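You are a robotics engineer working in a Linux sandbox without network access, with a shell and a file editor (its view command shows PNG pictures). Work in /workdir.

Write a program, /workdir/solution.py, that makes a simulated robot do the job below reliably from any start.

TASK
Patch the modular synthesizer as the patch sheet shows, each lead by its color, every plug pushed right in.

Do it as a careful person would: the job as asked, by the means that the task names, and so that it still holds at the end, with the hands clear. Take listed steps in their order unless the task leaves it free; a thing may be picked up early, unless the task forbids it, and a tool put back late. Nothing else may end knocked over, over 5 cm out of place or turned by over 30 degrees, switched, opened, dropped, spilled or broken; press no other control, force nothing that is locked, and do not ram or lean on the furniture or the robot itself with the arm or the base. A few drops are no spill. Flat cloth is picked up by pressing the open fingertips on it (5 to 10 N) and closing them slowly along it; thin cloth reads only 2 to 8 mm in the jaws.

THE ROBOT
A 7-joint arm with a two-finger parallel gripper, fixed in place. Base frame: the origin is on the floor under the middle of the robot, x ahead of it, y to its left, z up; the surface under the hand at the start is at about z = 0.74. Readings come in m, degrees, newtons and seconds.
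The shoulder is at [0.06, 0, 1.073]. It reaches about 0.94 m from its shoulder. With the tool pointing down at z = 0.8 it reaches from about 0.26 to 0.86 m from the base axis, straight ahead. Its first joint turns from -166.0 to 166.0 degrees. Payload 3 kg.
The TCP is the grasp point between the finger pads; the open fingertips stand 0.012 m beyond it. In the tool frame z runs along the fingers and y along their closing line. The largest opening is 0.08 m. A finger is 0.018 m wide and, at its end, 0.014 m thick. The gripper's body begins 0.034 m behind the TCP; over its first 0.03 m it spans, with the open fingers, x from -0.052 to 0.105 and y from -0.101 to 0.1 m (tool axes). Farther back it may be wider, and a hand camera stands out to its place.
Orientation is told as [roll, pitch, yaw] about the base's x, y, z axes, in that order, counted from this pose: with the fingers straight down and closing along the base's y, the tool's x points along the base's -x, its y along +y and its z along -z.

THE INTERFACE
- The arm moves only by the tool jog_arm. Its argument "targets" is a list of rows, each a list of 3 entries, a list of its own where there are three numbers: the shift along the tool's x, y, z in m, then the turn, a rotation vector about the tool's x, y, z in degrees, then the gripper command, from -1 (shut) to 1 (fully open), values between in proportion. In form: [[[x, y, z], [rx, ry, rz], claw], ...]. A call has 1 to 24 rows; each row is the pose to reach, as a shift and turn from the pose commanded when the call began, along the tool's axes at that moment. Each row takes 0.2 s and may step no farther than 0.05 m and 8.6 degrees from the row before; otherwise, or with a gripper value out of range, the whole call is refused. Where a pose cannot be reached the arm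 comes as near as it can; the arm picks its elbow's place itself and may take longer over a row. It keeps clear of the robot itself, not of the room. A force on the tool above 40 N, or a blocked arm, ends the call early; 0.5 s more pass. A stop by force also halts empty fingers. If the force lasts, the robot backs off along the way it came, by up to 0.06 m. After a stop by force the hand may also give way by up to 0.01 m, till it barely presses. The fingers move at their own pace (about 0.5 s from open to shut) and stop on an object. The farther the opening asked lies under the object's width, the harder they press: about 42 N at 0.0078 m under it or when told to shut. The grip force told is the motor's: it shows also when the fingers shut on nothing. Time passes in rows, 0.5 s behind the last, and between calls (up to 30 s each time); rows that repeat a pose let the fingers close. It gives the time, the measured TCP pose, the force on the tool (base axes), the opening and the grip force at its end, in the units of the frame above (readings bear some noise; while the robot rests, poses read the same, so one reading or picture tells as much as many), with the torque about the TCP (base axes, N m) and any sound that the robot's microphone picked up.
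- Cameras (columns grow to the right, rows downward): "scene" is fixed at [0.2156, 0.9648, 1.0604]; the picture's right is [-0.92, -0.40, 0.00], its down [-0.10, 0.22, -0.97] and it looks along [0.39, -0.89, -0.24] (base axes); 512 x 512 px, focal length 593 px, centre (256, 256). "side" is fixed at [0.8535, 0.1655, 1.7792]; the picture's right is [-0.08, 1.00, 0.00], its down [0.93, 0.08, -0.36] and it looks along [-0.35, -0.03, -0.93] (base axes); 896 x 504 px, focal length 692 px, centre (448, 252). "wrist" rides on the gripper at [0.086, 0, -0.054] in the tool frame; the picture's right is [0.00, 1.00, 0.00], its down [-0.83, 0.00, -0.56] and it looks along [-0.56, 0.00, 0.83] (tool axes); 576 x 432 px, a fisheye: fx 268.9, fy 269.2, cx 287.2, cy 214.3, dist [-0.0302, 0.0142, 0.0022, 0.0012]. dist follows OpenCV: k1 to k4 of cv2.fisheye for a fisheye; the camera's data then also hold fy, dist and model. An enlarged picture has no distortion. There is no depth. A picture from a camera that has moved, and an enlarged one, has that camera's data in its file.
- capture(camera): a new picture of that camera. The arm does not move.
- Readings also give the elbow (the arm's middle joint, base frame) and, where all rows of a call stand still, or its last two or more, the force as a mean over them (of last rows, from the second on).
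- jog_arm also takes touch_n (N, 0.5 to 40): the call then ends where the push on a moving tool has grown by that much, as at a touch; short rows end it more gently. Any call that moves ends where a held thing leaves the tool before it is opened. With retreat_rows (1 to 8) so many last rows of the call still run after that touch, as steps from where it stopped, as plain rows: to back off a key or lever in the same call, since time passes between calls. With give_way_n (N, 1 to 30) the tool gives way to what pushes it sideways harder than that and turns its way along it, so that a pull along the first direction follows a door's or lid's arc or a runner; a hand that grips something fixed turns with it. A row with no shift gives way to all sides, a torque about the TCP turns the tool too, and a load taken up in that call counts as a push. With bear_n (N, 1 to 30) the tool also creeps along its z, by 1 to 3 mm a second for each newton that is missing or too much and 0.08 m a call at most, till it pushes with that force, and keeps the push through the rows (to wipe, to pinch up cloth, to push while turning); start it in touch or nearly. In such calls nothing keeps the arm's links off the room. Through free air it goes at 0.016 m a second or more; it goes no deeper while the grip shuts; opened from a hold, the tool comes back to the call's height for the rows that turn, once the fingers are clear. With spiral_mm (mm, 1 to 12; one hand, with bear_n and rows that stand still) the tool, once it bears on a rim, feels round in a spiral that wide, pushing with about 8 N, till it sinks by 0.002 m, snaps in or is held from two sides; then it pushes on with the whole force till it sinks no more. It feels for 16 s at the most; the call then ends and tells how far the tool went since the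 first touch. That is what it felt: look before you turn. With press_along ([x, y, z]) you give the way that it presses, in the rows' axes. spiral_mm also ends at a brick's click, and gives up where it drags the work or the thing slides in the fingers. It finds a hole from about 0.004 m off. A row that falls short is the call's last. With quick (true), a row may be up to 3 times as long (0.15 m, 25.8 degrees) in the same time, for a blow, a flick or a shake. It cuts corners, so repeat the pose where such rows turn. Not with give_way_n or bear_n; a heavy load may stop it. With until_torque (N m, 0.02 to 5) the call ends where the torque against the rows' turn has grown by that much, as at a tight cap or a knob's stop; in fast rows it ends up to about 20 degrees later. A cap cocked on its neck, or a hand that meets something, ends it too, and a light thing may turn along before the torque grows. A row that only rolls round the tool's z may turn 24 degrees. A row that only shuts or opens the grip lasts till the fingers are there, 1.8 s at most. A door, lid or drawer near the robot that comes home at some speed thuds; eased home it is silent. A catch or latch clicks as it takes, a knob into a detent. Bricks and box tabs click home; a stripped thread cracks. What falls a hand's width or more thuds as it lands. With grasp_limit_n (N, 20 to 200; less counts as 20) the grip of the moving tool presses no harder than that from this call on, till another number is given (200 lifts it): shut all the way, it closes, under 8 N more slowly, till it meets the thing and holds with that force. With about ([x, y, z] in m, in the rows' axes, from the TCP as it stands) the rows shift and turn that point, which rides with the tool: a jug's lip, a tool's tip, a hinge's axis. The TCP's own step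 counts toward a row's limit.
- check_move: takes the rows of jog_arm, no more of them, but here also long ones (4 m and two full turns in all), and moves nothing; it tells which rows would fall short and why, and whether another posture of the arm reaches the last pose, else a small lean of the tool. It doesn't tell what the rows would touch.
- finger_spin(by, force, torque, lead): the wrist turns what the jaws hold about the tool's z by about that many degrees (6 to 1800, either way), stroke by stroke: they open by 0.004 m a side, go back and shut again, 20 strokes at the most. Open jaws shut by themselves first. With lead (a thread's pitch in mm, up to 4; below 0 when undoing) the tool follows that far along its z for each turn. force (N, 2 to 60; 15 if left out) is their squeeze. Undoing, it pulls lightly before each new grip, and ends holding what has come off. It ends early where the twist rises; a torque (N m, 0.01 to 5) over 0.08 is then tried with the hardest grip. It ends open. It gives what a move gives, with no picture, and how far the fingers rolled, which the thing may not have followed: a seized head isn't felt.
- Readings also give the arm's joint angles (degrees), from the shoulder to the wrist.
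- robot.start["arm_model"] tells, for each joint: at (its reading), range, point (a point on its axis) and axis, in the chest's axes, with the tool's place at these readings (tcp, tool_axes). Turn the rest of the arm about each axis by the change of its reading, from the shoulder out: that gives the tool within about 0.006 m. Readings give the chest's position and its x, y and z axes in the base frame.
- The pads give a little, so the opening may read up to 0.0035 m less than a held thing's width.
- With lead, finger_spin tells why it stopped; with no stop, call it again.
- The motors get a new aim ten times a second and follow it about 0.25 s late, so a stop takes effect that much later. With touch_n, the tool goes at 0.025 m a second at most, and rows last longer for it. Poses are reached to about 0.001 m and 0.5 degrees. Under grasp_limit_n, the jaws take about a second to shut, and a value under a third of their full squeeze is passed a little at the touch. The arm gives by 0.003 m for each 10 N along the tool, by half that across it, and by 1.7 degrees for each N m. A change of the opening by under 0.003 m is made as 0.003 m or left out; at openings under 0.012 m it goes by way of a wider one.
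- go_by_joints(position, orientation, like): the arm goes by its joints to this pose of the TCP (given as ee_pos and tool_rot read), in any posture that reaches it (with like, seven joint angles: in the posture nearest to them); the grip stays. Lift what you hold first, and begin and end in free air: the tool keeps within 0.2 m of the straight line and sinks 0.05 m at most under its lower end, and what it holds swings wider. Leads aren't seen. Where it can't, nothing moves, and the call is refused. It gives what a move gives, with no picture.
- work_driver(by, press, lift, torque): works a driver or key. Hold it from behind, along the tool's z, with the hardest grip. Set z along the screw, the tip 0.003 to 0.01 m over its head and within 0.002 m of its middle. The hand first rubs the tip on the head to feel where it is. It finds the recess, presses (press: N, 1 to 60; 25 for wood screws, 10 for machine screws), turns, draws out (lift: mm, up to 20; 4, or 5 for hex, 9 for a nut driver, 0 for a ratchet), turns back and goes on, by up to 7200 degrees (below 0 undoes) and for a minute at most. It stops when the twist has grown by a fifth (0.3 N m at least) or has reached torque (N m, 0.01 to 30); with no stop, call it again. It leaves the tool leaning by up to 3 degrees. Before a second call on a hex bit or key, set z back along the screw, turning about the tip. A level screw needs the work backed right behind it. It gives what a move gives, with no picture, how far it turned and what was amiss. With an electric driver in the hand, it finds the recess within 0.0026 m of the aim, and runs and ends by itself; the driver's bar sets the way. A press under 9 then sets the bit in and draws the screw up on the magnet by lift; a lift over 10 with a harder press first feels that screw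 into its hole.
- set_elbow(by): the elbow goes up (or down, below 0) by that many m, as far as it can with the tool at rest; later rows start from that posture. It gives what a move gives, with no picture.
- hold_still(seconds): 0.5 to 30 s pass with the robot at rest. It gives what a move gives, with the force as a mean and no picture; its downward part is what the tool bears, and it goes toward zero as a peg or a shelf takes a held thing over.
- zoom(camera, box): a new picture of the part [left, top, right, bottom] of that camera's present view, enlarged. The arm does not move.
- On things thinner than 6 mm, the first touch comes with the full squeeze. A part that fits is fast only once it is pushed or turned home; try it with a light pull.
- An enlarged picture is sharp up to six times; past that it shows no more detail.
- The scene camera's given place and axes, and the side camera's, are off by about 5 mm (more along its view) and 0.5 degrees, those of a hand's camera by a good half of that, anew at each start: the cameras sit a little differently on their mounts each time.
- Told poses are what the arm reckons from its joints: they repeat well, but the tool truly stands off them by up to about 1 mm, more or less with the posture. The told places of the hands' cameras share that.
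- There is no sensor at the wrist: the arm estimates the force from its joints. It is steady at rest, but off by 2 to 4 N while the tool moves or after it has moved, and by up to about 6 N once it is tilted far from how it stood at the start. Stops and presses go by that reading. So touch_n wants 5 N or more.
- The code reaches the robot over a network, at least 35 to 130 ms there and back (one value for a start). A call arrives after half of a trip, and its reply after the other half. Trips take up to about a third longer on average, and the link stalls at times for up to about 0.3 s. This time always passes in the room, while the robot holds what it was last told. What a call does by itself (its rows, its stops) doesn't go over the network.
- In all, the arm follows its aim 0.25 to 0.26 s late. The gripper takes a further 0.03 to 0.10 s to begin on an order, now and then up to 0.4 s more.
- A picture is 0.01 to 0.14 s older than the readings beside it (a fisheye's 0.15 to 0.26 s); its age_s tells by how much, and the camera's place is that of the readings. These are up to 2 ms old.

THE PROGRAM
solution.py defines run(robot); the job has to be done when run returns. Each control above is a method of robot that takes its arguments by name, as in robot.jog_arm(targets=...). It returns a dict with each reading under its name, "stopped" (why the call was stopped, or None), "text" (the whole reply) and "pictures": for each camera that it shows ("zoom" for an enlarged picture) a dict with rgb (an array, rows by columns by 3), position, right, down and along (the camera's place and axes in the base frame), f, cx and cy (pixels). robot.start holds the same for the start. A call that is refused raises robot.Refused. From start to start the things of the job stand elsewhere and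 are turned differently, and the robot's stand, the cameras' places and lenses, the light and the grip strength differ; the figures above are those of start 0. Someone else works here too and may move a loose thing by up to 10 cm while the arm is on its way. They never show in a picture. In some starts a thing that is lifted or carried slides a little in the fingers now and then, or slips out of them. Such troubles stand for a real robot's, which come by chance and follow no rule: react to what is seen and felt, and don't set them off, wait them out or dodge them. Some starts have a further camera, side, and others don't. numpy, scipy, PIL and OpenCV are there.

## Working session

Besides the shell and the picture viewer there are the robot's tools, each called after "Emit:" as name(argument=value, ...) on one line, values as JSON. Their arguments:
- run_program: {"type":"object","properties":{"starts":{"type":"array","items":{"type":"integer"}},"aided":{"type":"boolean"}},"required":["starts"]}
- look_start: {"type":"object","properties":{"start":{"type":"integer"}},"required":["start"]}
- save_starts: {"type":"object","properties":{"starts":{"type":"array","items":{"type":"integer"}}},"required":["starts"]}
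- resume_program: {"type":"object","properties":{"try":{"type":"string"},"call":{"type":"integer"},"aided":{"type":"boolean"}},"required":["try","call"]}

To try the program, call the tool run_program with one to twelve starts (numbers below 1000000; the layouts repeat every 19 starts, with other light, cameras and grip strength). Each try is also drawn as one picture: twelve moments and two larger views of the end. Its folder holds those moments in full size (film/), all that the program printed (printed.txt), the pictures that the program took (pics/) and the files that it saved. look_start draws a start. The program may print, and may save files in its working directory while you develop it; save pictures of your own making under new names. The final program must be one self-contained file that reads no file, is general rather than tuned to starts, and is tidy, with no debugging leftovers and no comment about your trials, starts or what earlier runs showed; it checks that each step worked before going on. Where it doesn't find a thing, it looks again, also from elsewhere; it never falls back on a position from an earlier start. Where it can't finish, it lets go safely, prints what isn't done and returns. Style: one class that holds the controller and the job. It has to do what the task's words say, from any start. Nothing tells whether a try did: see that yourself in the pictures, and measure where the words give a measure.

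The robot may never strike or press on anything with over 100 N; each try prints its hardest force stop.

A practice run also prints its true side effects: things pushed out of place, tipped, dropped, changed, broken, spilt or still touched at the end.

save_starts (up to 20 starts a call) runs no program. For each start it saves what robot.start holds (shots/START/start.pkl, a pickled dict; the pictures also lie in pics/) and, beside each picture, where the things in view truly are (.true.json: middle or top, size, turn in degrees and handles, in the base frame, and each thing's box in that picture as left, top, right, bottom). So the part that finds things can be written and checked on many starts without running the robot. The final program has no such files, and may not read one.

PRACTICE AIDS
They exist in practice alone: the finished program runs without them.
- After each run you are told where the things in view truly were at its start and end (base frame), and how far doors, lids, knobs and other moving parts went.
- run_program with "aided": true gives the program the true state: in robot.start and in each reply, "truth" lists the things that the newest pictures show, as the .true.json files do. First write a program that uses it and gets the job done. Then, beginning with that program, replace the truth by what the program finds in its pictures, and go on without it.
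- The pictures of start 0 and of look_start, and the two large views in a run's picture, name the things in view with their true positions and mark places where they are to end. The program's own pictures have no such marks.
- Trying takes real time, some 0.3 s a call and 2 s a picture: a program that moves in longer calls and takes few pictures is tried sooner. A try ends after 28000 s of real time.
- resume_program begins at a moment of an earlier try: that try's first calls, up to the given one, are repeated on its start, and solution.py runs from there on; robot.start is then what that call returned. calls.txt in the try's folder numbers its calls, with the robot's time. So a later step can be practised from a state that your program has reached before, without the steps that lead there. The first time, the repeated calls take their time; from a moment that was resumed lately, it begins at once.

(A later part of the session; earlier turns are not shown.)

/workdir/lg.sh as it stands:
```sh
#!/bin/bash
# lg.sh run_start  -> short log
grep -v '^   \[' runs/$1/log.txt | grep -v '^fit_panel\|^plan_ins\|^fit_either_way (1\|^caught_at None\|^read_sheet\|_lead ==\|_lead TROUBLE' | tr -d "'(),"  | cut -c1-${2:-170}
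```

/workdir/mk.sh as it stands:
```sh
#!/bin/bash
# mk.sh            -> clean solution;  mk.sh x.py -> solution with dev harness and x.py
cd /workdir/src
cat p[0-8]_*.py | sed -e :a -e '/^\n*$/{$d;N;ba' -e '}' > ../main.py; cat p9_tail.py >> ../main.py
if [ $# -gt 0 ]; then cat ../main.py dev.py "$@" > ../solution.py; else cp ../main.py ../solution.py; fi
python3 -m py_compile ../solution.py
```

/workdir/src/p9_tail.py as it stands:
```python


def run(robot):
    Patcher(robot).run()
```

```bash
cd /workdir; ./lg.sh 014_start7 150 | grep -v '^  tcp' | head -120
```

```text
find_case [0.7823 0.0149 0.7825 0.0145] 
fit_either_way 3 [-184 193 -41] hd32 tl0 1.0 err[-0.7 -0.6 0.1] T0 
fit_either_way 3 [-204 225 -41] hd32 tl-0 1.0 err[-0.1 -0.5 0.4] T0 
find_plugs blue [[-184 193 -41] hd32 tl0 cr0.00 err[-0.7 -0.6 0.1] T0 [-204 225 -41] hd32 tl-0 cr0.00 err[-0.1 -0.5 0.4] T0] 
 look [-204 225 -41] hd32 tl-0 sh1.00 err[0.2 -0.8 0.4] T0
 look [-204 225 -41] hd32 tl0 sh1.00 err[0.0 -0.5 0.1] T0
take blue [0.66] [-204 225 -41] hd32 tl0 err[0.1 0.5 0.2] T0 
sight_hole FILTER OUT [-0.2 0.1 -0.5] 
HELD [0 -95 67] hd19 tl89 sh0.80 err[0.4 -0.8 -1.0] T89
push_in True 
stands_in blue FILTER OUT -0.45 
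fit_either_way 3 [-104 -125 -25] hd-24 tl41 1.0 err[0.7 0.2 -0.7] T41 
find_plugs blue [[-104 -125 -25] hd-24 tl41 cr0.00 err[0.7 0.2 -0.7] T41] 
 look [-104 -125 -25] hd-24 tl41 sh1.00 err[0.7 0.1 -0.7] T41
 look [-104 -124 -26] hd-24 tl41 sh1.00 err[0.8 -0.2 -0.6] T41
take blue [0.66] [-104 -124 -26] hd-24 tl41 err[0.8 -0.2 -0.6] T41 
sight_hole AMPLIFIER IN [-0.1 0.1 -0.3] 
HELD [0 -132 67] hd130 tl90 sh0.82 err[0.3 0.1 -1.3] T89
push_in True 
stands_in blue AMPLIFIER IN -0.38 
fit_either_way 3 [-210 -270 -41] hd7 tl0 1.0 err[0.2 0.4 0.1] T0 
fit_either_way 3 [-215 -232 -41] hd7 tl1 1.0 err[0.3 -0.3 0.2] T0 
find_plugs yellow [[-210 -270 -41] hd7 tl0 cr0.00 err[0.2 0.4 0.1] T0 [-215 -232 -41] hd7 tl1 cr0.00 err[0.3 -0.3 0.2] T0] 
caught_at [-0.067 -0.207 -0.041] [-0.37 -0.93 0.0] 
plan_shift [-215 -232 -41] hd7 tl1 -> [-225 -394 -41] hd0 tl0 [0.05 -0.17 0.02] [0.0 0.0 0.0] 
 look [-215 -232 -41] hd7 tl2 sh1.00 err[0.4 -0.4 0.1] T0
 look [-214 -232 -41] hd7 tl1 sh0.85 err[-0.1 -0.3 0.0] T0
take yellow [0.0 0.0 0.0] [-214 -232 -41] hd7 tl0 err[-0.1 -0.3 0.2] T0 
fit_either_way 3 [-205 -285 -39] hd-44 tl5 1.0 err[0.2 0.4 -0.2] T4 
fit_either_way 3 [-228 -391 -40] hd14 tl1 1.0 err[-0.1 0.2 -0.7] T1 
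find_plugs yellow [[-205 -285 -39] hd-44 tl5 cr0.22 err[0.2 0.4 -0.2] T4 [-228 -391 -40] hd14 tl1 cr0.00 err[-0.1 0.2 -0.7] T1] 
 look [-227 -391 -40] hd14 tl1 sh1.00 err[-0.5 0.1 -0.7] T1
 look [-227 -391 -41] hd14 tl0 sh1.00 err[-0.3 0.1 0.1] T1
take yellow [0.66] [-227 -391 -41] hd14 tl0 err[-0.3 0.1 0.2] T0 
sight_hole OSCILLATOR PITCH [-0.2 0.3 -0.6] 
HELD [1 96 67] hd126 tl90 sh0.93 err[0.0 0.1 -0.4] T90
push_in True 
stands_in yellow OSCILLATOR PITCH -0.24 
fit_either_way 3 [-113 37 -27] hd-8 tl38 1.0 err[-0.0 -0.2 -0.6] T38 
find_plugs yellow [[-113 37 -27] hd-8 tl38 cr0.00 err[-0.0 -0.2 -0.6] T38] 
 look [-113 37 -27] hd-7 tl38 sh1.00 err[-0.0 -0.5 -0.7] T38
 look [-113 37 -27] hd-7 tl39 sh1.00 err[0.1 -0.2 -0.7] T38
take yellow [0.66] [-113 37 -27] hd-7 tl39 err[0.1 -0.2 -0.7] T37 
sight_hole SEQUENCER PITCH [-0.1 0.1 -0.4] 
HELD [0 171 66] hd-150 tl90 sh0.95 err[1.0 -0.4 -1.0] T88
push_in True 
stands_in yellow SEQUENCER PITCH -0.31 
fit_either_way 3 [-209 -346 -41] hd9 tl1 1.0 err[0.5 -0.1 0.2] T0 
fit_either_way 3 [-216 -308 -41] hd6 tl0 1.0 err[-0.0 -0.6 0.6] T0 
find_plugs red [[-209 -346 -41] hd9 tl1 cr0.00 err[0.5 -0.1 0.2] T0 [-216 -308 -41] hd6 tl0 cr0.00 err[-0.0 -0.6 0.6] T0] 
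 look [-209 -346 -41] hd9 tl1 sh1.00 err[0.4 -0.1 0.1] T0
 look [-209 -346 -41] hd9 tl0 sh1.00 err[0.3 0.0 0.1] T0
take red [0.66] [-209 -346 -41] hd9 tl0 err[0.3 0.0 0.2] T0 
sight_hole FILTER IN [-0.1 0.2 -0.4] 
HELD [0 -56 67] hd-152 tl90 sh0.93 err[-0.1 0.0 -1.2] T90
push_in True 
stands_in red FILTER IN -0.35 
fit_either_way 3 [-112 57 -29] hd-29 tl34 1.0 err[0.3 -0.2 -0.2] T33 
find_plugs red [[-112 57 -29] hd-29 tl34 cr0.00 err[0.3 -0.2 -0.2] T33] 
 look [-112 57 -29] hd-29 tl34 sh1.00 err[0.3 -0.3 -0.2] T33
 look [-112 57 -28] hd-29 tl34 sh1.00 err[0.3 -0.5 -0.2] T33
take red [0.66] [-112 57 -28] hd-29 tl34 err[0.3 -0.5 -0.2] T33 
sight_hole OSCILLATOR RAMP [-0.1 0.2 -0.4] 
HELD [0 57 67] hd-104 tl90 sh0.90 err[0.8 -0.6 -1.1] T89
push_in True 
stands_in red OSCILLATOR RAMP -0.32 
fit_either_way 3 [-153 387 -41] hd-1 tl0 1.0 err[-0.0 0.2 0.2] T0 
fit_either_way 3 [-153 349 -41] hd-1 tl0 1.0 err[-0.1 0.2 0.6] T0 
find_plugs green [[-153 387 -41] hd-1 tl0 cr0.00 err[-0.0 0.2 0.2] T0 [-153 349 -41] hd-1 tl0 cr0.00 err[-0.1 0.2 0.6] T0] 
plan_shift [-153 387 -41] hd-1 tl0 -> [-215 374 -41] hd0 tl0 False [0.0 0.0 0.0] 
 look [-153 387 -41] hd-1 tl1 sh1.00 err[0.1 0.1 0.1] T0
 look [-154 387 -41] hd-1 tl-1 sh0.75 err[0.5 0.2 0.3] T0
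take green [0.0 0.0 0.0] [-154 387 -41] hd-1 tl0 err[0.5 0.2 0.2] T0 
fit_either_way 3 [-213 375 -41] hd13 tl0 1.0 err[-0.1 -0.1 0.6] T0 
fit_either_way 3 [-184 327 -41] hd20 tl0 1.0 err[0.2 -0.7 -0.2] T0 
find_plugs green [[-213 375 -41] hd13 tl0 cr0.00 err[-0.1 -0.1 0.6] T0 [-184 327 -41] hd20 tl0 cr0.00 err[0.2 -0.7 -0.2] T0] 
 look [-213 375 -41] hd13 tl0 sh1.00 err[-0.2 -0.2 0.5] T0
 look [-213 375 -41] hd13 tl0 sh1.00 err[0.0 -0.2 0.2] T0
take green [0.66] [-213 375 -41] hd13 tl0 err[0.0 -0.2 0.2] T0 
sight_hole SEQUENCER GATE [-0.2 -0.2 -0.6] 
HELD [-39 133 67] hd74 tl90 sh0.75 err[-0.5 -0.1 -1.3] T89
push_in True 
stands_in green SEQUENCER GATE -0.63 
fit_either_way 3 [-109 9 -30] hd41 tl29 1.0 err[0.3 0.1 0.4] T30 
find_plugs green [[-109 9 -30] hd41 tl29 cr0.00 err[0.3 0.1 0.4] T30] 
 look [-109 9 -30] hd42 tl29 sh1.00 err[0.3 -0.1 0.3] T30
 look [-109 9 -30] hd42 tl30 sh1.00 err[0.2 0.0 0.3] T30
take green [0.66] [-109 9 -30] hd42 tl30 err[0.2 0.0 -0.7] T30 
sight_hole ENVELOPE GATE [-0.1 -0.1 -0.5] 
HELD [-40 20 66] hd177 tl90 sh0.82 err[-0.2 -0.4 -1.5] T90
push_in True 
stands_in green ENVELOPE GATE -0.27 
fit_either_way 3 [-85 -446 -41] hd23 tl0 1.0 err[0.3 -0.0 -0.1] T0 
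fit_either_way 3 [-100 -411 -41] hd23 tl0 1.0 err[-0.1 0.2 0.2] T0 
find_plugs purple [[-85 -446 -41] hd23 tl0 cr0.00 err[0.3 -0.0 -0.1] T0 [-100 -411 -41] hd23 tl0 cr0.00 err[-0.1 0.2 0.2] T0] 
plan_shift [-85 -446 -41] hd23 tl0 -> [-207 -371 -41] hd0 tl0 False [0.0 0.0 0.0] 
 look [-85 -446 -40] hd23 tl1 sh1.00 err[0.3 0.2 -0.2] T0
 look [-85 -446 -41] hd23 tl1 sh0.90 err[0.4 0.0 0.0] T0
take purple [0.0 0.0 0.0] [-85 -446 -41] hd23 tl0 err[0.4 0.0 0.2] T0 
fit_either_way 3 [-161 -431 -41] hd70 tl1 1.0 err[0.7 0.1 0.0] T0 
fit_either_way 3 [-208 -371 -40] hd2 tl2 1.0 err[0.5 -0.6 -0.1] T2 
find_plugs purple [[-161 -431 -41] hd70 tl1 cr0.00 err[0.7 0.1 0.0] T0 [-208 -371 -40] hd2 tl2 cr0.00 err[0.5 -0.6 -0.1] T2] 
 look [-161 -431 -41] hd70 tl1 sh1.00 err[0.4 -0.1 0.0] T0
 look [-161 -431 -41] hd69 tl0 sh1.00 err[0.4 -0.2 0.1] T0
take purple [0.66] [-161 -431 -41] hd69 tl0 err[-0.6 -0.2 0.2] T0 
sight_hole AMPLIFIER LEVEL [-0.1 -0.1 -0.3] 
HELD [-40 -132 68] hd144 tl90 sh0.80 err[-0.4 -0.6 -1.1] T90
push_in True 
stands_in purple AMPLIFIER LEVEL -0.38 
fit_either_way 3 [-101 -141 -26] hd34 tl39 1.0 err[-0.2 -0.3 -0.4] T40 
find_plugs purple [[-101 -141 -26] hd34 tl39 cr0.00 err[-0.2 -0.3 -0.4] T40] 
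 look [-101 -141 -26] hd35 tl40 sh1.00 err[-0.1 -0.4 -0.4] T40
 look [-101 -141 -26] hd35 tl40 sh1.00 err[-0.3 -0.3 -0.5] T40
take purple [0.66] [-101 -141 -26] hd35 tl40 err[-0.3 -0.3 -0.5] T40 
sight_hole ENVELOPE OUT [-0.1 0.1 -0.2] 
HELD [-39 -19 66] hd-153 tl90 sh0.93 err[0.4 -0.3 -1.0] T90
push_in True 
stands_in purple ENVELOPE OUT -0.3 
END 792.7 cpu 31.483450857
```

View /workdir/runs/014_start7/film.png

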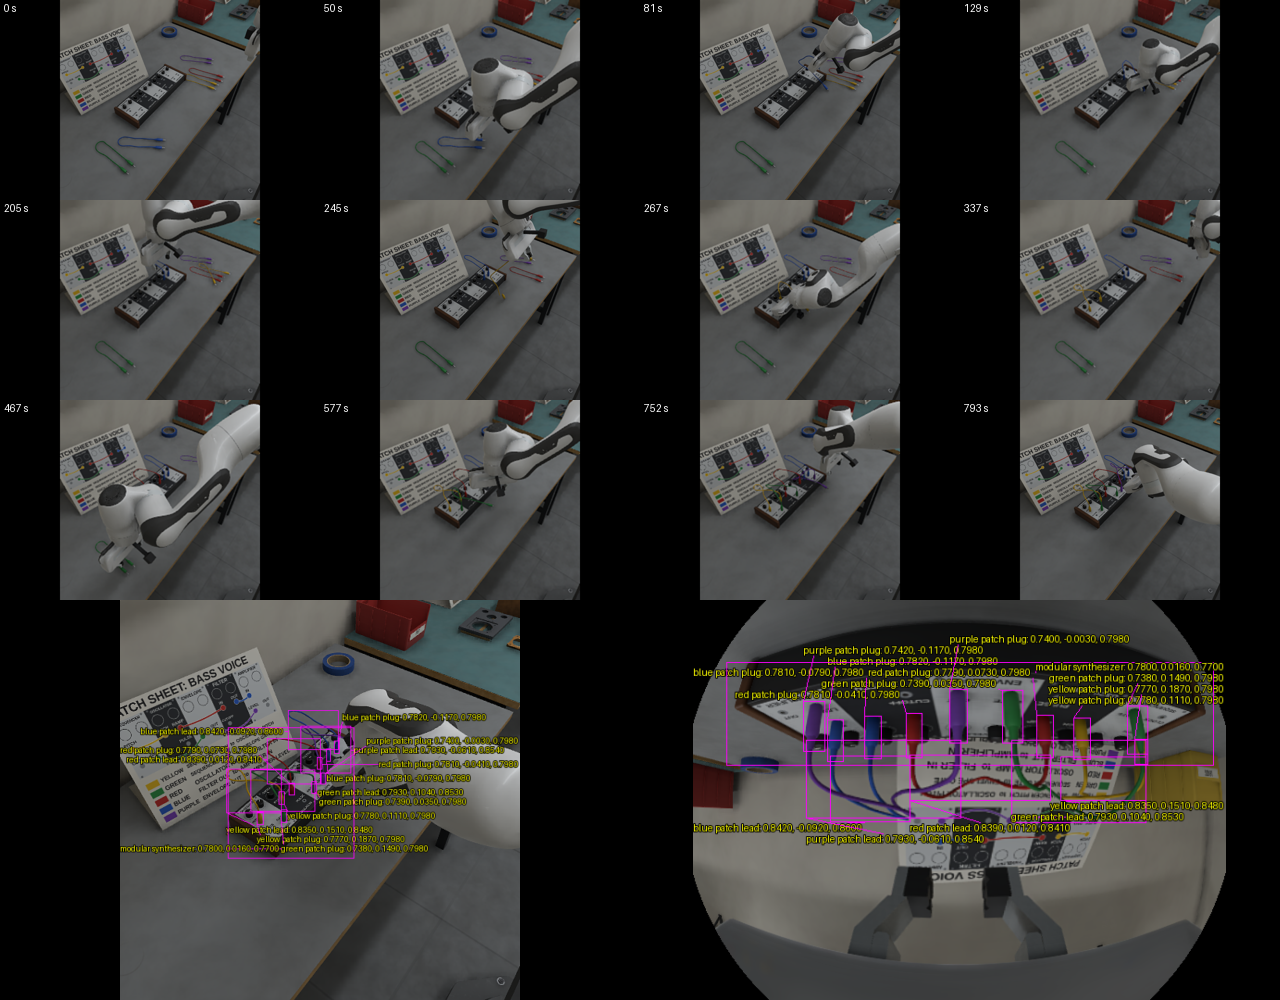

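```bash
cd /workdir; ./lg.sh 014_start0 150 | grep -v '^  tcp\|^ look\|^sight_hole\|^push_in True' | cut -c1-150| head -90; ls runs/014_start0/pics | tail -3
```

```text
find_case [0.5878 0.159 0.7839 0.0838] 
fit_either_way 3 [-165 -216 -41] hd30 tl1 1.0 err[0.0 0.6 0.4] T0 
fit_either_way 3 [-183 -183 -42] hd30 tl1 1.0 err[0.2 0.1 0.8] T0 
find_plugs yellow [[-165 -216 -41] hd30 tl1 cr0.00 err[0.0 0.6 0.4] T0 [-183 -183 -42] hd30 tl1 cr0.00 err[0.2 0.1 0.8] T0] 
caught_at [-0.075 -0.138 -0.041] [-1.0 -0.0 0.0] 
plan_shift [-183 -183 -42] hd30 tl1 -> [-218 -255 -41] hd0 tl0 [-0.14 -0.06 0.03] [0.35 0.0 1.0] 
take yellow [0.35 0.0 1.0] [-184 -183 -41] hd30 tl0 err[-0.2 0.9 0.1] T0 
fit_either_way 3 [-173 -265 -41] hd44 tl1 1.0 err[0.6 0.5 0.4] T0 
fit_either_way 3 [-234 -268 -41] hd47 tl1 1.0 err[0.3 0.2 0.7] T0 
find_plugs yellow [[-173 -265 -41] hd44 tl1 cr0.00 err[0.6 0.5 0.4] T0 [-234 -268 -41] hd47 tl1 cr0.00 err[0.3 0.2 0.7] T0] 
take yellow [0.66] [-233 -268 -40] hd47 tl0 err[-0.0 -0.5 0.1] T0 
HELD [0 170 68] hd17 tl90 sh0.97 err[0.8 -0.1 0.3] T86
stands_in yellow SEQUENCER PITCH 0.08 
fit_either_way 3 [-118 52 -31] hd38 tl27 1.0 err[0.6 -0.3 0.3] T28 
find_plugs yellow [[-118 52 -31] hd38 tl27 cr0.00 err[0.6 -0.3 0.3] T28] 
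take yellow [0.66] [-117 52 -31] hd38 tl28 err[-0.5 -0.6 0.0] T27 
HELD [0 95 67] hd-167 tl90 sh0.95 err[-0.6 0.5 -1.8] T90
stands_in yellow OSCILLATOR PITCH 0.68 
fit_either_way 3 [-138 193 -40] hd16 tl0 1.0 err[0.9 0.3 0.1] T0 
fit_either_way 3 [-148 230 -40] hd16 tl1 1.0 err[0.8 -0.5 0.3] T0 
find_plugs blue [[-138 193 -40] hd16 tl0 cr0.00 err[0.9 0.3 0.1] T0 [-148 230 -40] hd16 tl1 cr0.00 err[0.8 -0.5 0.3] T0] 
caught_at [-0.074 0.207 -0.04] [-0.37 0.93 0.0] 
plan_shift [-138 193 -40] hd16 tl0 -> [-165 414 -40] hd-0 tl0 [-0.06 0.28 0.03] [0.0 0.0 0.0] 
take blue [0.0 0.0 0.0] [-137 194 -40] hd16 tl0 err[0.3 -0.9 0.1] T0 
fit_either_way 3 [-166 410 -40] hd-33 tl1 1.0 err[0.5 -0.7 -0.3] T0 
fit_either_way 3 [-140 258 -40] hd54 tl1 1.0 err[0.7 -0.2 0.3] T0 
find_plugs blue [[-166 410 -40] hd-33 tl1 cr0.00 err[0.5 -0.7 -0.3] T0 [-140 258 -40] hd54 tl1 cr0.00 err[0.7 -0.2 0.3] T0] 
take blue [0.66] [-166 409 -40] hd-33 tl0 err[0.5 -0.6 0.1] T0 
HELD [0 -96 68] hd-139 tl89 sh0.82 err[-1.3 -0.9 -1.2] T87
stands_in blue FILTER OUT -0.12 
fit_either_way 3 [-129 -104 -29] hd25 tl30 1.0 err[0.8 0.1 0.0] T30 
find_plugs blue [[-129 -104 -29] hd25 tl30 cr0.00 err[0.8 0.1 0.0] T30] 
take blue [0.66] [-129 -104 -30] hd25 tl30 err[0.9 0.1 0.2] T30 
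HELD [0 -133 67] hd177 tl90 sh0.85 err[0.8 0.3 -0.6] T89
stands_in blue AMPLIFIER IN 0.39 
fit_either_way 3 [-45 -363 -41] hd-24 tl1 1.0 err[0.4 -0.7 0.5] T0 
fit_either_way 3 [-60 -398 -40] hd-24 tl0 1.0 err[0.2 -0.1 0.0] T0 
find_plugs red [[-45 -363 -41] hd-24 tl1 cr0.00 err[0.4 -0.7 0.5] T0 [-60 -398 -40] hd-24 tl0 cr0.11 err[0.2 -0.1 0.0] T0] 
take red [0.66] [-45 -363 -40] hd-24 tl0 err[0.8 -0.4 0.1] T0 
HELD [0 57 66] hd-85 tl90 sh0.93 err[-0.2 -0.5 -0.8] T87
stands_in red OSCILLATOR RAMP 0.3 
fit_either_way 3 [-117 4 -30] hd30 tl29 1.0 err[0.5 -0.2 0.3] T30 
find_plugs red [[-117 4 -30] hd30 tl29 cr0.00 err[0.5 -0.2 0.3] T30] 
take red [0.66] [-117 4 -29] hd30 tl30 err[0.3 -0.4 0.1] T30 
HELD [-1 -57 67] hd121 tl89 sh0.88 err[0.9 -0.2 0.3] T89
stands_in red FILTER IN -0.13 
fit_either_way 3 [-70 379 -40] hd44 tl4 0.39 err[1.5 -5.5 -0.0] T0 
fit_either_way 3 [-75 381 -34] hd41 tl-61 0.38 err[8.9 2.4 -10.6] T0 
fit_either_way 3 [-70 379 -39] hd43 tl2 0.37 err[1.2 -5.8 -0.4] T0 
fit_either_way 3 [-77 378 -28] hd-139 tl61 0.45 err[7.3 2.2 -7.7] T0 
fit_either_way 3 [-76 379 -31] hd-155 tl33 0.36 err[4.1 1.4 -5.6] T0 
fit_either_way 3 [-53 375 -37] hd-19 tl-59 0.38 err[-12.5 6.0 -7.7] T0 
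find_plugs TROUBLE no loose plug was found
fit_either_way 3 [-70 379 -39] hd43 tl3 0.38 err[1.2 -5.7 -0.6] T0 
fit_either_way 3 [-75 381 -34] hd41 tl-60 0.36 err[8.8 2.4 -10.6] T0 
fit_either_way 3 [-70 379 -39] hd43 tl3 0.38 err[1.2 -5.7 -0.7] T0 
fit_either_way 3 [-75 381 -33] hd41 tl-61 0.39 err[9.5 3.1 -11.7] T0 
fit_either_way 3 [-76 379 -32] hd-155 tl34 0.36 err[3.9 1.5 -5.2] T0 
fit_either_way 3 [-75 381 -36] hd170 tl72 0.33 err[5.1 0.9 1.1] T0 
find_plugs TROUBLE no loose plug was found
fit_either_way 3 [-70 379 -40] hd43 tl3 0.39 err[1.0 -5.6 -0.3] T0 
fit_either_way 3 [-74 381 -34] hd41 tl-61 0.38 err[8.6 2.4 -10.6] T0 
fit_either_way 3 [-70 379 -40] hd45 tl4 0.38 err[1.1 -5.6 0.3] T0 
fit_either_way 3 [-75 381 -33] hd41 tl-61 0.4 err[9.2 3.1 -11.7] T0 
fit_either_way 3 [-69 379 -39] hd43 tl2 0.38 err[0.8 -5.7 -0.7] T0 
fit_either_way 3 [-70 380 -47] hd7 tl-71 0.3 err[4.2 1.8 1.9] T0 
find_plugs TROUBLE no loose plug was found
fit_either_way 3 [-174 -432 -40] hd26 tl0 1.0 err[-0.3 0.4 0.3] T0 
fit_either_way 3 [-190 -398 -40] hd25 tl0 1.0 err[-0.3 0.5 0.3] T0 
find_plugs purple [[-174 -432 -40] hd26 tl0 cr0.00 err[-0.3 0.4 0.3] T0 [-190 -398 -40] hd25 tl0 cr0.00 err[-0.3 0.5 0.3] T0] 
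take purple [0.66] [-174 -432 -40] hd25 tl0 err[-0.4 0.3 0.1] T0 
HELD [-39 -133 67] hd22 tl90 sh0.80 err[-0.5 -0.8 -0.9] T89
stands_in purple AMPLIFIER LEVEL 0.45 
fit_either_way 3 [-98 -88 -23] hd-10 tl45 1.0 err[0.5 -0.0 0.2] T45 
find_plugs purple [[-98 -88 -23] hd-10 tl45 cr0.00 err[0.5 -0.0 0.2] T45] 
take purple [0.66] [-98 -88 -23] hd-10 tl46 err[-0.0 0.1 -0.2] T45 
HELD [-40 -19 66] hd-178 tl90 sh0.88 err[0.4 -0.3 -1.0] T89
stands_in purple ENVELOPE OUT 0.44 
END 928.1 cpu 39.367955164
811_zoom.png
820_zoom.json
820_zoom.png
```

```bash
cd /workdir; ./mk.sh x0.py
```

```text
(no output)
```

Emit:
run_program(starts=[1,2,3,4,5,6,8,9,10,11], aided=true)

```text
start 1: the program ran to its end; ended at 910 s after 723 calls; force stops 0; side effects: none; picture: runs/015_start1/film.png
truly, at the start (base frame, m): yellow patch lead middle [0.507, -0.213, 0.743]; yellow patch plug middle [0.401, -0.185, 0.746], turned -89.0 degrees; yellow patch plug middle [0.402, -0.223, 0.746], turned -89.0 degrees; green patch lead middle [0.632, 0.409, 0.743]; green patch plug middle [0.527, 0.386, 0.746], turned -68.0 degrees; green patch plug middle [0.541, 0.351, 0.746], turned -68.0 degrees; red patch lead middle [0.559, -0.339, 0.743]; red patch plug middle [0.458, -0.302, 0.746], turned -100.0 degrees; red patch plug middle [0.451, -0.339, 0.746], turned -100.0 degrees; blue patch lead middle [0.556, 0.323, 0.743]; blue patch plug middle [0.448, 0.321, 0.746], turned -79.0 degrees; blue patch plug middle [0.455, 0.283, 0.746], turned -79.0 degrees; purple patch lead middle [0.602, -0.411, 0.743]; purple patch plug middle [0.495, -0.421, 0.746], turned -74.0 degrees; purple patch plug middle [0.505, -0.458, 0.746], turned -74.0 degrees
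truly, at the end (base frame, m): yellow patch lead middle [0.567, 0.163, 0.815]; yellow patch plug middle [0.478, 0.215, 0.757], turned -49.0 degrees; yellow patch plug middle [0.565, 0.184, 0.799], turned -97.0 degrees; green patch lead middle [0.545, 0.093, 0.823]; green patch plug middle [0.435, 0.121, 0.756], turned -124.0 degrees; green patch plug middle [0.506, 0.038, 0.798], turned -97.0 degrees; red patch lead middle [0.531, -0.386, 0.757]; red patch plug middle [0.434, -0.338, 0.747], turned -25.0 degrees; red patch plug middle [0.433, -0.352, 0.746], turned 68.0 degrees; blue patch lead middle [0.491, 0.28, 0.745]; blue patch plug middle [0.457, 0.328, 0.746], turned -29.0 degrees; blue patch plug middle [0.364, 0.277, 0.746], turned -116.0 degrees; purple patch lead middle [0.602, -0.411, 0.743]; purple patch plug middle [0.496, -0.424, 0.746], turned -73.0 degrees; purple patch plug middle [0.505, -0.458, 0.746], turned -74.0 degrees; modular synthesizer middle [0.543, 0.014, 0.77], turned -97.0 degrees
yellow lead: the plug did not go in
yellow lead: no way was found to take the plug
yellow lead: no way was found to take the plug
blue lead: the jacks were not where they had been
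blue lead: the jacks were not where they had been
blue lead: the plug did not go in
red lead: something was under the fingers
red lead: something was under the fingers
red lead: something was under the fingers
green lead: there was no clear way for the arm
green lead: there was no clear way for the arm
green lead: there was no clear way for the arm
purple lead: there was no clear way for the arm
purple lead: there was no clear way for the arm
purple lead: there was no clear way for the arm
2 seated

start 2: the program ran to its end; ended at 912 s after 749 calls; force stops 0; side effects: none; picture: runs/015_start2/film.png
truly, at the start (base frame, m): yellow patch lead middle [0.593, 0.234, 0.743]; yellow patch plug middle [0.485, 0.24, 0.746], turned -57.0 degrees; yellow patch plug middle [0.506, 0.209, 0.746], turned -57.0 degrees; green patch lead middle [0.205, 0.673, 0.743]; green patch plug middle [0.099, 0.65, 0.746], turned -68.0 degrees; green patch plug middle [0.114, 0.615, 0.746], turned -68.0 degrees; red patch lead middle [0.757, 0.255, 0.743]; red patch plug middle [0.669, 0.193, 0.746], turned -45.0 degrees; red patch plug middle [0.696, 0.166, 0.746], turned -43.0 degrees; blue patch lead middle [0.411, 0.692, 0.743]; blue patch plug middle [0.309, 0.657, 0.746], turned -61.0 degrees; blue patch plug middle [0.327, 0.624, 0.746], turned -61.0 degrees; purple patch lead middle [0.856, 0.232, 0.743]; purple patch plug middle [0.799, 0.143, 0.746], turned -24.0 degrees; purple patch plug middle [0.828, 0.125, 0.746], turned -20.0 degrees; modular synthesizer middle [0.492, 0.445, 0.77], turned -51.0 degrees
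truly, at the end (base frame, m): yellow patch lead middle [0.427, 0.456, 0.79]; yellow patch plug middle [0.332, 0.391, 0.748], turned -35.0 degrees; yellow patch plug middle [0.432, 0.519, 0.798], turned -53.0 degrees; green patch lead middle [0.437, 0.524, 0.836]; green patch plug middle [0.377, 0.524, 0.798], turned -50.0 degrees; green patch plug middle [0.448, 0.435, 0.801], turned 69.0 degrees; red patch lead middle [0.534, 0.476, 0.872]; red patch plug middle [0.456, 0.49, 0.798], turned -114.0 degrees; red patch plug middle [0.527, 0.401, 0.798], turned -35.0 degrees; blue patch lead middle [0.598, 0.407, 0.838]; blue patch plug middle [0.551, 0.371, 0.798], turned -31.0 degrees; blue patch plug middle [0.575, 0.342, 0.798], turned 66.0 degrees; purple patch lead middle [0.55, 0.392, 0.873]; purple patch plug middle [0.472, 0.406, 0.798], turned -84.0 degrees; purple patch plug middle [0.543, 0.317, 0.798], turned -35.0 degrees; modular synthesizer middle [0.491, 0.445, 0.77], turned -51.0 degrees
yellow lead: no way was found to take the plug
yellow lead: no way was found to take the plug
yellow lead: no way was found to take the plug
9 seated

start 3: the program ran to its end; ended at 1046 s after 784 calls; force stops 0; side effects: none; picture: runs/015_start3/film.png
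truly, at the start (base frame, m): yellow patch lead middle [0.519, 0.175, 0.743]; yellow patch plug middle [0.444, 0.097, 0.746], turned -34.0 degrees; yellow patch plug middle [0.476, 0.075, 0.746], turned -34.0 degrees; green patch lead middle [0.244, 0.665, 0.744]; green patch plug middle [0.135, 0.659, 0.746], turned -78.0 degrees; green patch plug middle [0.145, 0.622, 0.746], turned -75.0 degrees; red patch lead middle [0.698, 0.203, 0.743]; red patch plug middle [0.63, 0.118, 0.746], turned -29.0 degrees; red patch plug middle [0.664, 0.1, 0.746], turned -29.0 degrees; blue patch lead middle [0.222, 0.607, 0.743]; blue patch plug middle [0.152, 0.525, 0.746], turned -32.0 degrees; blue patch plug middle [0.184, 0.504, 0.746], turned -31.0 degrees; purple patch lead middle [0.657, 0.057, 0.743]; purple patch plug middle [0.568, -0.009, 0.746], turned -30.0 degrees; purple patch plug middle [0.601, -0.028, 0.746], turned -30.0 degrees; modular synthesizer middle [0.411, 0.385, 0.77], turned -35.0 degrees
truly, at the end (base frame, m): yellow patch lead middle [0.293, 0.447, 0.806]; yellow patch plug middle [0.328, 0.437, 0.798], turned -1.0 degrees; yellow patch plug middle [0.292, 0.354, 0.758], turned 178.0 degrees; green patch lead middle [0.284, 0.496, 0.857]; green patch plug middle [0.273, 0.429, 0.799], turned -3.0 degrees; green patch plug middle [0.214, 0.489, 0.76], turned 24.0 degrees; red patch lead middle [0.426, 0.427, 0.831]; red patch plug middle [0.358, 0.413, 0.798], turned -21.0 degrees; red patch plug middle [0.447, 0.342, 0.798], turned 99.0 degrees; blue patch lead middle [0.528, 0.359, 0.836]; blue patch plug middle [0.477, 0.319, 0.798], turned -35.0 degrees; blue patch plug middle [0.507, 0.295, 0.798], turned 34.0 degrees; purple patch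 lead middle [0.488, 0.317, 0.854]; purple patch plug middle [0.393, 0.335, 0.798], turned -122.0 degrees; purple patch plug middle [0.482, 0.264, 0.798], turned -38.0 degrees; modular synthesizer middle [0.403, 0.378, 0.77], turned -38.0 degrees
yellow lead: the plug did not go in
yellow lead: the plug did not go in
yellow lead: no way was found to take the plug
green lead: something was under the fingers
green lead: no way was found to take the plug
green lead: no way was found to take the plug
8 seated

start 4: the program ran to its end; ended at 888 s after 658 calls; force stops 0; side effects: none; picture: runs/015_start4/film.png
truly, at the start (base frame, m): yellow patch lead middle [0.595, -0.097, 0.743]; yellow patch plug middle [0.492, -0.063, 0.746], turned -98.0 degrees; yellow patch plug middle [0.487, -0.1, 0.746], turned -98.0 degrees; green patch lead middle [0.472, 0.575, 0.743]; green patch plug middle [0.367, 0.598, 0.746], turned -92.0 degrees; green patch plug middle [0.365, 0.561, 0.746], turned -92.0 degrees; red patch lead middle [0.432, -0.15, 0.743]; red patch plug middle [0.338, -0.096, 0.746], turned -110.0 degrees; red patch plug middle [0.325, -0.131, 0.746], turned -110.0 degrees; blue patch lead middle [0.445, 0.346, 0.743]; blue patch plug middle [0.347, 0.391, 0.746], turned -105.0 degrees; blue patch plug middle [0.337, 0.354, 0.746], turned -105.0 degrees; purple patch lead middle [0.5, -0.246, 0.743]; purple patch plug middle [0.394, -0.263, 0.746], turned -71.0 degrees; purple patch plug middle [0.406, -0.299, 0.746], turned -71.0 degrees; modular synthesizer middle [0.542, 0.184, 0.77], turned -107.0 degrees
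truly, at the end (base frame, m): yellow patch lead middle [0.635, 0.294, 0.869]; yellow patch plug middle [0.592, 0.348, 0.798], turned -147.0 degrees; yellow patch plug middle [0.57, 0.275, 0.798], turned -90.0 degrees; green patch lead middle [0.578, 0.249, 0.867]; green patch plug middle [0.543, 0.323, 0.798], turned -148.0 degrees; green patch plug middle [0.509, 0.214, 0.798], turned -106.0 degrees; red patch lead middle [0.432, -0.148, 0.743]; red patch plug middle [0.338, -0.095, 0.746], turned -104.0 degrees; red patch plug middle [0.325, -0.131, 0.746], turned -110.0 degrees; blue patch lead middle [0.563, 0.046, 0.856]; blue patch plug middle [0.514, 0.094, 0.798], turned -138.0 degrees; blue patch plug middle [0.502, 0.057, 0.798], turned -86.0 degrees; purple patch lead middle [0.453, 0.075, 0.806]; purple patch plug middle [0.319, 0.143, 0.75], turned -151.0 degrees; purple patch plug middle [0.464, 0.069, 0.798], turned -142.0 degrees; modular synthesizer middle [0.542, 0.184, 0.77], turned -107.0 degrees
red lead: there was no clear way for the arm
red lead: there was no clear way for the arm
red lead: there was no clear way for the arm
purple lead: there was no clear way for the arm
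purple lead: there was no clear way for the arm
purple lead: there was no clear way for the arm
7 seated

start 5: the program ran to its end; ended at 910 s after 710 calls; force stops 3, the hardest at 45 N; side effects: none; picture: runs/015_start5/film.png
truly, at the start (base frame, m): yellow patch lead middle [0.466, 0.159, 0.743]; yellow patch plug middle [0.371, 0.107, 0.746], turned -51.0 degrees; yellow patch plug middle [0.395, 0.077, 0.746], turned -51.0 degrees; green patch lead middle [0.107, 0.693, 0.744]; green patch plug middle [0.009, 0.646, 0.746], turned -54.0 degrees; green patch plug middle [0.035, 0.614, 0.746], turned -56.0 degrees; red patch lead middle [0.616, 0.215, 0.743]; red patch plug middle [0.53, 0.15, 0.746], turned -43.0 degrees; red patch plug middle [0.558, 0.124, 0.746], turned -43.0 degrees; blue patch lead middle [0.064, 0.6, 0.743]; blue patch plug middle [-0.016, 0.527, 0.746], turned -37.0 degrees; blue patch plug middle [0.013, 0.503, 0.746], turned -37.0 degrees; purple patch lead middle [0.662, 0.156, 0.743]; purple patch plug middle [0.585, 0.081, 0.746], turned -36.0 degrees; purple patch plug middle [0.615, 0.059, 0.746], turned -36.0 degrees; modular synthesizer middle [0.279, 0.42, 0.77], turned -33.0 degrees
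truly, at the end (base frame, m): yellow patch lead middle [0.187, 0.549, 0.83]; yellow patch plug middle [0.135, 0.512, 0.801], turned 0.0 degrees; yellow patch plug middle [0.199, 0.472, 0.803], turned 53.0 degrees; green patch lead middle [0.141, 0.531, 0.857]; green patch plug middle [0.145, 0.458, 0.798], turned -31.0 degrees; green patch plug middle [0.08, 0.513, 0.76], turned 27.0 degrees; red patch lead middle [0.309, 0.46, 0.831]; red patch plug middle [0.231, 0.45, 0.798], turned 1.0 degrees; red patch plug middle [0.326, 0.389, 0.798], turned 30.0 degrees; blue patch lead middle [0.404, 0.402, 0.813]; blue patch plug middle [0.358, 0.368, 0.798], turned -17.0 degrees; blue patch plug middle [0.391, 0.348, 0.802], turned 54.0 degrees; purple patch lead middle [0.345, 0.416, 0.851]; purple patch plug middle [0.273, 0.376, 0.8], turned 2.0 degrees; purple patch plug middle [0.369, 0.314, 0.801], turned 17.0 degrees; modular synthesizer middle [0.279, 0.42, 0.77], turned -33.0 degrees
yellow lead: the plug did not go in
green lead: no way was found to take the plug
green lead: no way was found to take the plug
green lead: no way was found to take the plug
9 seated

start 6: the program ran to its end; ended at 837 s after 663 calls; force stops 0; side effects: none; picture: runs/015_start6/film.png
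truly, at the start (base frame, m): yellow patch lead middle [0.561, 0.149, 0.743]; yellow patch plug middle [0.455, 0.122, 0.746], turned -67.0 degrees; yellow patch plug middle [0.473, 0.089, 0.746], turned -66.0 degrees; green patch lead middle [0.124, 0.727, 0.743]; green patch plug middle [0.051, 0.647, 0.746], turned -32.0 degrees; green patch plug middle [0.083, 0.626, 0.746], turned -32.0 degrees; red patch lead middle [0.659, 0.178, 0.744]; red patch plug middle [0.583, 0.101, 0.746], turned -33.0 degrees; red patch plug middle [0.617, 0.078, 0.746], turned -33.0 degrees; blue patch lead middle [0.191, 0.517, 0.743]; blue patch plug middle [0.117, 0.437, 0.746], turned -33.0 degrees; blue patch plug middle [0.149, 0.417, 0.746], turned -33.0 degrees; purple patch lead middle [0.701, 0.075, 0.743]; purple patch plug middle [0.649, -0.019, 0.746], turned -19.0 degrees; purple patch plug middle [0.685, -0.032, 0.746], turned -19.0 degrees; modular synthesizer middle [0.407, 0.411, 0.77], turned -39.0 degrees
truly, at the end (base frame, m): yellow patch lead middle [0.335, 0.547, 0.864]; yellow patch plug middle [0.274, 0.518, 0.798], turned -44.0 degrees; yellow patch plug middle [0.333, 0.471, 0.798], turned -7.0 degrees; green patch lead middle [0.364, 0.457, 0.832]; green patch plug middle [0.302, 0.383, 0.759], turned -45.0 degrees; green patch plug middle [0.367, 0.392, 0.798], turned -20.0 degrees; red patch lead middle [0.45, 0.459, 0.844]; red patch plug middle [0.362, 0.447, 0.798], turned -45.0 degrees; red patch plug middle [0.451, 0.375, 0.798], turned -17.0 degrees; blue patch lead middle [0.527, 0.391, 0.832]; blue patch plug middle [0.51, 0.327, 0.798], turned -40.0 degrees; blue patch plug middle [0.481, 0.351, 0.798], turned -40.0 degrees; purple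 patch lead middle [0.482, 0.377, 0.85]; purple patch plug middle [0.397, 0.368, 0.798], turned -109.0 degrees; purple patch plug middle [0.485, 0.296, 0.798], turned -38.0 degrees; modular synthesizer middle [0.407, 0.411, 0.77], turned -39.0 degrees
green lead: the plug did not go in
green lead: no way was found to take the plug
green lead: no way was found to take the plug
9 seated

start 8: the program ran to its end; ended at 966 s after 732 calls; force stops 0; side effects: synth yellow lead a on the floor; synth yellow lead b on the floor; picture: runs/015_start8/film.png
truly, at the start (base frame, m): yellow patch lead middle [0.455, 0.323, 0.743]; yellow patch plug middle [0.386, 0.241, 0.746], turned -30.0 degrees; yellow patch plug middle [0.418, 0.222, 0.746], turned -30.0 degrees; green patch lead middle [0.021, 0.753, 0.743]; green patch plug middle [-0.034, 0.66, 0.746], turned -21.0 degrees; green patch plug middle [0.002, 0.646, 0.746], turned -21.0 degrees; red patch lead middle [0.542, 0.142, 0.743]; red patch plug middle [0.445, 0.095, 0.746], turned -54.0 degrees; red patch plug middle [0.467, 0.064, 0.746], turned -54.0 degrees; blue patch lead middle [0.091, 0.626, 0.743]; blue patch plug middle [0.042, 0.529, 0.746], turned -17.0 degrees; blue patch plug middle [0.079, 0.518, 0.746], turned -17.0 degrees; purple patch lead middle [0.723, 0.143, 0.743]; purple patch plug middle [0.617, 0.123, 0.746], turned -69.0 degrees; purple patch plug middle [0.63, 0.088, 0.746], turned -69.0 degrees; modular synthesizer middle [0.376, 0.479, 0.77], turned -42.0 degrees
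truly, at the end (base frame, m): yellow patch lead middle [0.387, 0.013, 0.013]; yellow patch plug middle [0.272, -0.079, 0.007], turned -9.0 degrees; yellow patch plug middle [0.523, 0.021, 0.006], turned 168.0 degrees; green patch lead middle [0.316, 0.487, 0.845]; green patch plug middle [0.234, 0.512, 0.798], turned -141.0 degrees; green patch plug middle [0.298, 0.418, 0.798], turned -56.0 degrees; red patch lead middle [0.392, 0.454, 0.858]; red patch plug middle [0.31, 0.471, 0.798], turned -93.0 degrees; red patch plug middle [0.373, 0.377, 0.798], turned -56.0 degrees; blue patch lead middle [0.454, 0.367, 0.858]; blue patch plug middle [0.394, 0.345, 0.798], turned -54.0 degrees; blue patch plug middle [0.416, 0.314, 0.798], turned -14.0 degrees; purple patch lead middle [0.391, 0.375, 0.864]; purple patch plug middle [0.319, 0.386, 0.798], turned -56.0 degrees; purple patch plug middle [0.382, 0.291, 0.798], turned 28.0 degrees; modular synthesizer middle [0.341, 0.424, 0.77], turned -56.0 degrees
yellow lead: the jacks were not where they had been
yellow lead: no loose plug was found
yellow lead: no loose plug was found
8 seated

start 9: the program ran to its end; ended at 857 s after 688 calls; force stops 1, the hardest at 40 N; side effects: none; picture: runs/015_start9/film.png
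truly, at the start (base frame, m): yellow patch lead middle [0.597, 0.228, 0.743]; yellow patch plug middle [0.518, 0.154, 0.746], turned -37.0 degrees; yellow patch plug middle [0.548, 0.131, 0.746], turned -37.0 degrees; green patch lead middle [0.194, 0.667, 0.744]; green patch plug middle [0.086, 0.648, 0.746], turned -71.0 degrees; green patch plug middle [0.102, 0.614, 0.746], turned -69.0 degrees; red patch lead middle [0.766, 0.178, 0.744]; red patch plug middle [0.658, 0.178, 0.746], turned -80.0 degrees; red patch plug middle [0.664, 0.14, 0.746], turned -77.0 degrees; blue patch lead middle [0.251, 0.66, 0.744]; blue patch plug middle [0.18, 0.578, 0.746], turned -32.0 degrees; blue patch plug middle [0.207, 0.561, 0.746], turned -33.0 degrees; purple patch lead middle [0.731, 0.118, 0.743]; purple patch plug middle [0.644, 0.052, 0.746], turned -43.0 degrees; purple patch plug middle [0.673, 0.028, 0.746], turned -43.0 degrees; modular synthesizer middle [0.412, 0.414, 0.77], turned -62.0 degrees
truly, at the end (base frame, m): yellow patch lead middle [0.406, 0.55, 0.847]; yellow patch plug middle [0.331, 0.564, 0.798], turned -151.0 degrees; yellow patch plug middle [0.367, 0.497, 0.798], turned -78.0 degrees; green patch lead middle [0.157, 0.527, 0.744]; green patch plug middle [0.102, 0.616, 0.747], turned 27.0 degrees; green patch plug middle [0.088, 0.606, 0.746], turned 46.0 degrees; red patch lead middle [0.458, 0.442, 0.871]; red patch plug middle [0.385, 0.464, 0.798], turned -88.0 degrees; red patch plug middle [0.439, 0.364, 0.798], turned -28.0 degrees; blue patch lead middle [0.511, 0.343, 0.819]; blue patch plug middle [0.458, 0.33, 0.798], turned -27.0 degrees; blue patch plug middle [0.476, 0.297, 0.798], turned 95.0 degrees; purple patch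 lead middle [0.497, 0.295, 0.825]; purple patch plug middle [0.475, 0.196, 0.763], turned -46.0 degrees; purple patch plug middle [0.441, 0.278, 0.798], turned -27.0 degrees; modular synthesizer middle [0.412, 0.414, 0.77], turned -62.0 degrees
green lead: something was under the fingers
green lead: something was under the fingers
green lead: something was under the fingers
purple lead: no way was found to take the plug
purple lead: no way was found to take the plug
purple lead: no way was found to take the plug
7 seated

start 10: the program ran to its end; ended at 787 s after 616 calls; force stops 0; side effects: none; picture: runs/015_start10/film.png
truly, at the start (base frame, m): yellow patch lead middle [0.461, 0.369, 0.743]; yellow patch plug middle [0.358, 0.337, 0.746], turned -63.0 degrees; yellow patch plug middle [0.375, 0.303, 0.746], turned -63.0 degrees; green patch lead middle [0.049, 0.76, 0.743]; green patch plug middle [-0.061, 0.757, 0.746], turned -80.0 degrees; green patch plug middle [-0.05, 0.721, 0.746], turned -77.0 degrees; red patch lead middle [0.502, 0.288, 0.743]; red patch plug middle [0.397, 0.26, 0.746], turned -65.0 degrees; red patch plug middle [0.413, 0.226, 0.746], turned -65.0 degrees; blue patch lead middle [0.128, 0.714, 0.743]; blue patch plug middle [0.036, 0.655, 0.746], turned -51.0 degrees; blue patch plug middle [0.059, 0.632, 0.746], turned -47.0 degrees; purple patch lead middle [0.596, 0.203, 0.743]; purple patch plug middle [0.488, 0.204, 0.746], turned -80.0 degrees; purple patch plug middle [0.494, 0.167, 0.746], turned -80.0 degrees; modular synthesizer middle [0.331, 0.58, 0.77], turned -54.0 degrees
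truly, at the end (base frame, m): yellow patch lead middle [0.304, 0.721, 0.852]; yellow patch plug middle [0.23, 0.718, 0.798], turned -126.0 degrees; yellow patch plug middle [0.275, 0.657, 0.798], turned -55.0 degrees; green patch lead middle [0.295, 0.647, 0.851]; green patch plug middle [0.22, 0.664, 0.798], turned -20.0 degrees; green patch plug middle [0.287, 0.572, 0.798], turned 5.0 degrees; red patch lead middle [0.381, 0.612, 0.847]; red patch plug middle [0.297, 0.626, 0.798], turned -137.0 degrees; red patch plug middle [0.364, 0.534, 0.798], turned -54.0 degrees; blue patch lead middle [0.446, 0.528, 0.854]; blue patch plug middle [0.387, 0.503, 0.798], turned -51.0 degrees; blue patch plug middle [0.409, 0.472, 0.798], turned -15.0 degrees; purple patch lead middle [0.383, 0.534, 0.862]; purple patch plug middle [0.309, 0.541, 0.798], turned -36.0 degrees; purple patch plug middle [0.377, 0.449, 0.798], turned 31.0 degrees; modular synthesizer middle [0.331, 0.58, 0.77], turned -54.0 degrees
10 seated

start 11: the program ran to its end; ended at 907 s after 735 calls; force stops 0; side effects: none; picture: runs/015_start11/film.png
truly, at the start (base frame, m): yellow patch lead middle [0.674, 0.4, 0.743]; yellow patch plug middle [0.61, 0.313, 0.746], turned -27.0 degrees; yellow patch plug middle [0.644, 0.296, 0.746], turned -27.0 degrees; green patch lead middle [0.282, 0.741, 0.743]; green patch plug middle [0.174, 0.741, 0.746], turned -80.0 degrees; green patch plug middle [0.181, 0.703, 0.746], turned -80.0 degrees; red patch lead middle [0.664, 0.225, 0.743]; red patch plug middle [0.556, 0.215, 0.746], turned -75.0 degrees; red patch plug middle [0.566, 0.179, 0.746], turned -75.0 degrees; blue patch lead middle [0.325, 0.633, 0.743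]; blue patch plug middle [0.229, 0.582, 0.746], turned -52.0 degrees; blue patch plug middle [0.253, 0.552, 0.746], turned -52.0 degrees; purple patch lead middle [0.71, 0.133, 0.743]; purple patch plug middle [0.602, 0.128, 0.746], turned -77.0 degrees; purple patch plug middle [0.61, 0.091, 0.746], turned -77.0 degrees
truly, at the end (base frame, m): yellow patch lead middle [0.304, 0.611, 0.87]; yellow patch plug middle [0.243, 0.583, 0.798], turned -27.0 degrees; yellow patch plug middle [0.307, 0.542, 0.798], turned -10.0 degrees; green patch lead middle [0.334, 0.537, 0.847]; green patch plug middle [0.253, 0.528, 0.798], turned 1.0 degrees; green patch plug middle [0.349, 0.467, 0.798], turned 78.0 degrees; red patch lead middle [0.416, 0.539, 0.866]; red patch plug middle [0.339, 0.521, 0.798], turned -38.0 degrees; red patch plug middle [0.435, 0.46, 0.798], turned -15.0 degrees; blue patch lead middle [0.176, 0.565, 0.748]; blue patch plug middle [0.123, 0.592, 0.746], turned -96.0 degrees; blue patch plug middle [0.128, 0.543, 0.747], turned -139.0 degrees; purple patch lead middle [0.455, 0.47, 0.854]; purple patch plug middle [0.382, 0.447, 0.798], turned -15.0 degrees; purple patch plug middle [0.478, 0.386, 0.798], turned 44.0 degrees; modular synthesizer middle [0.387, 0.491, 0.77], turned -33.0 degrees
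blue lead: a lead caught on something
blue lead: a lead caught on something
blue lead: a lead caught on something
8 seated
```

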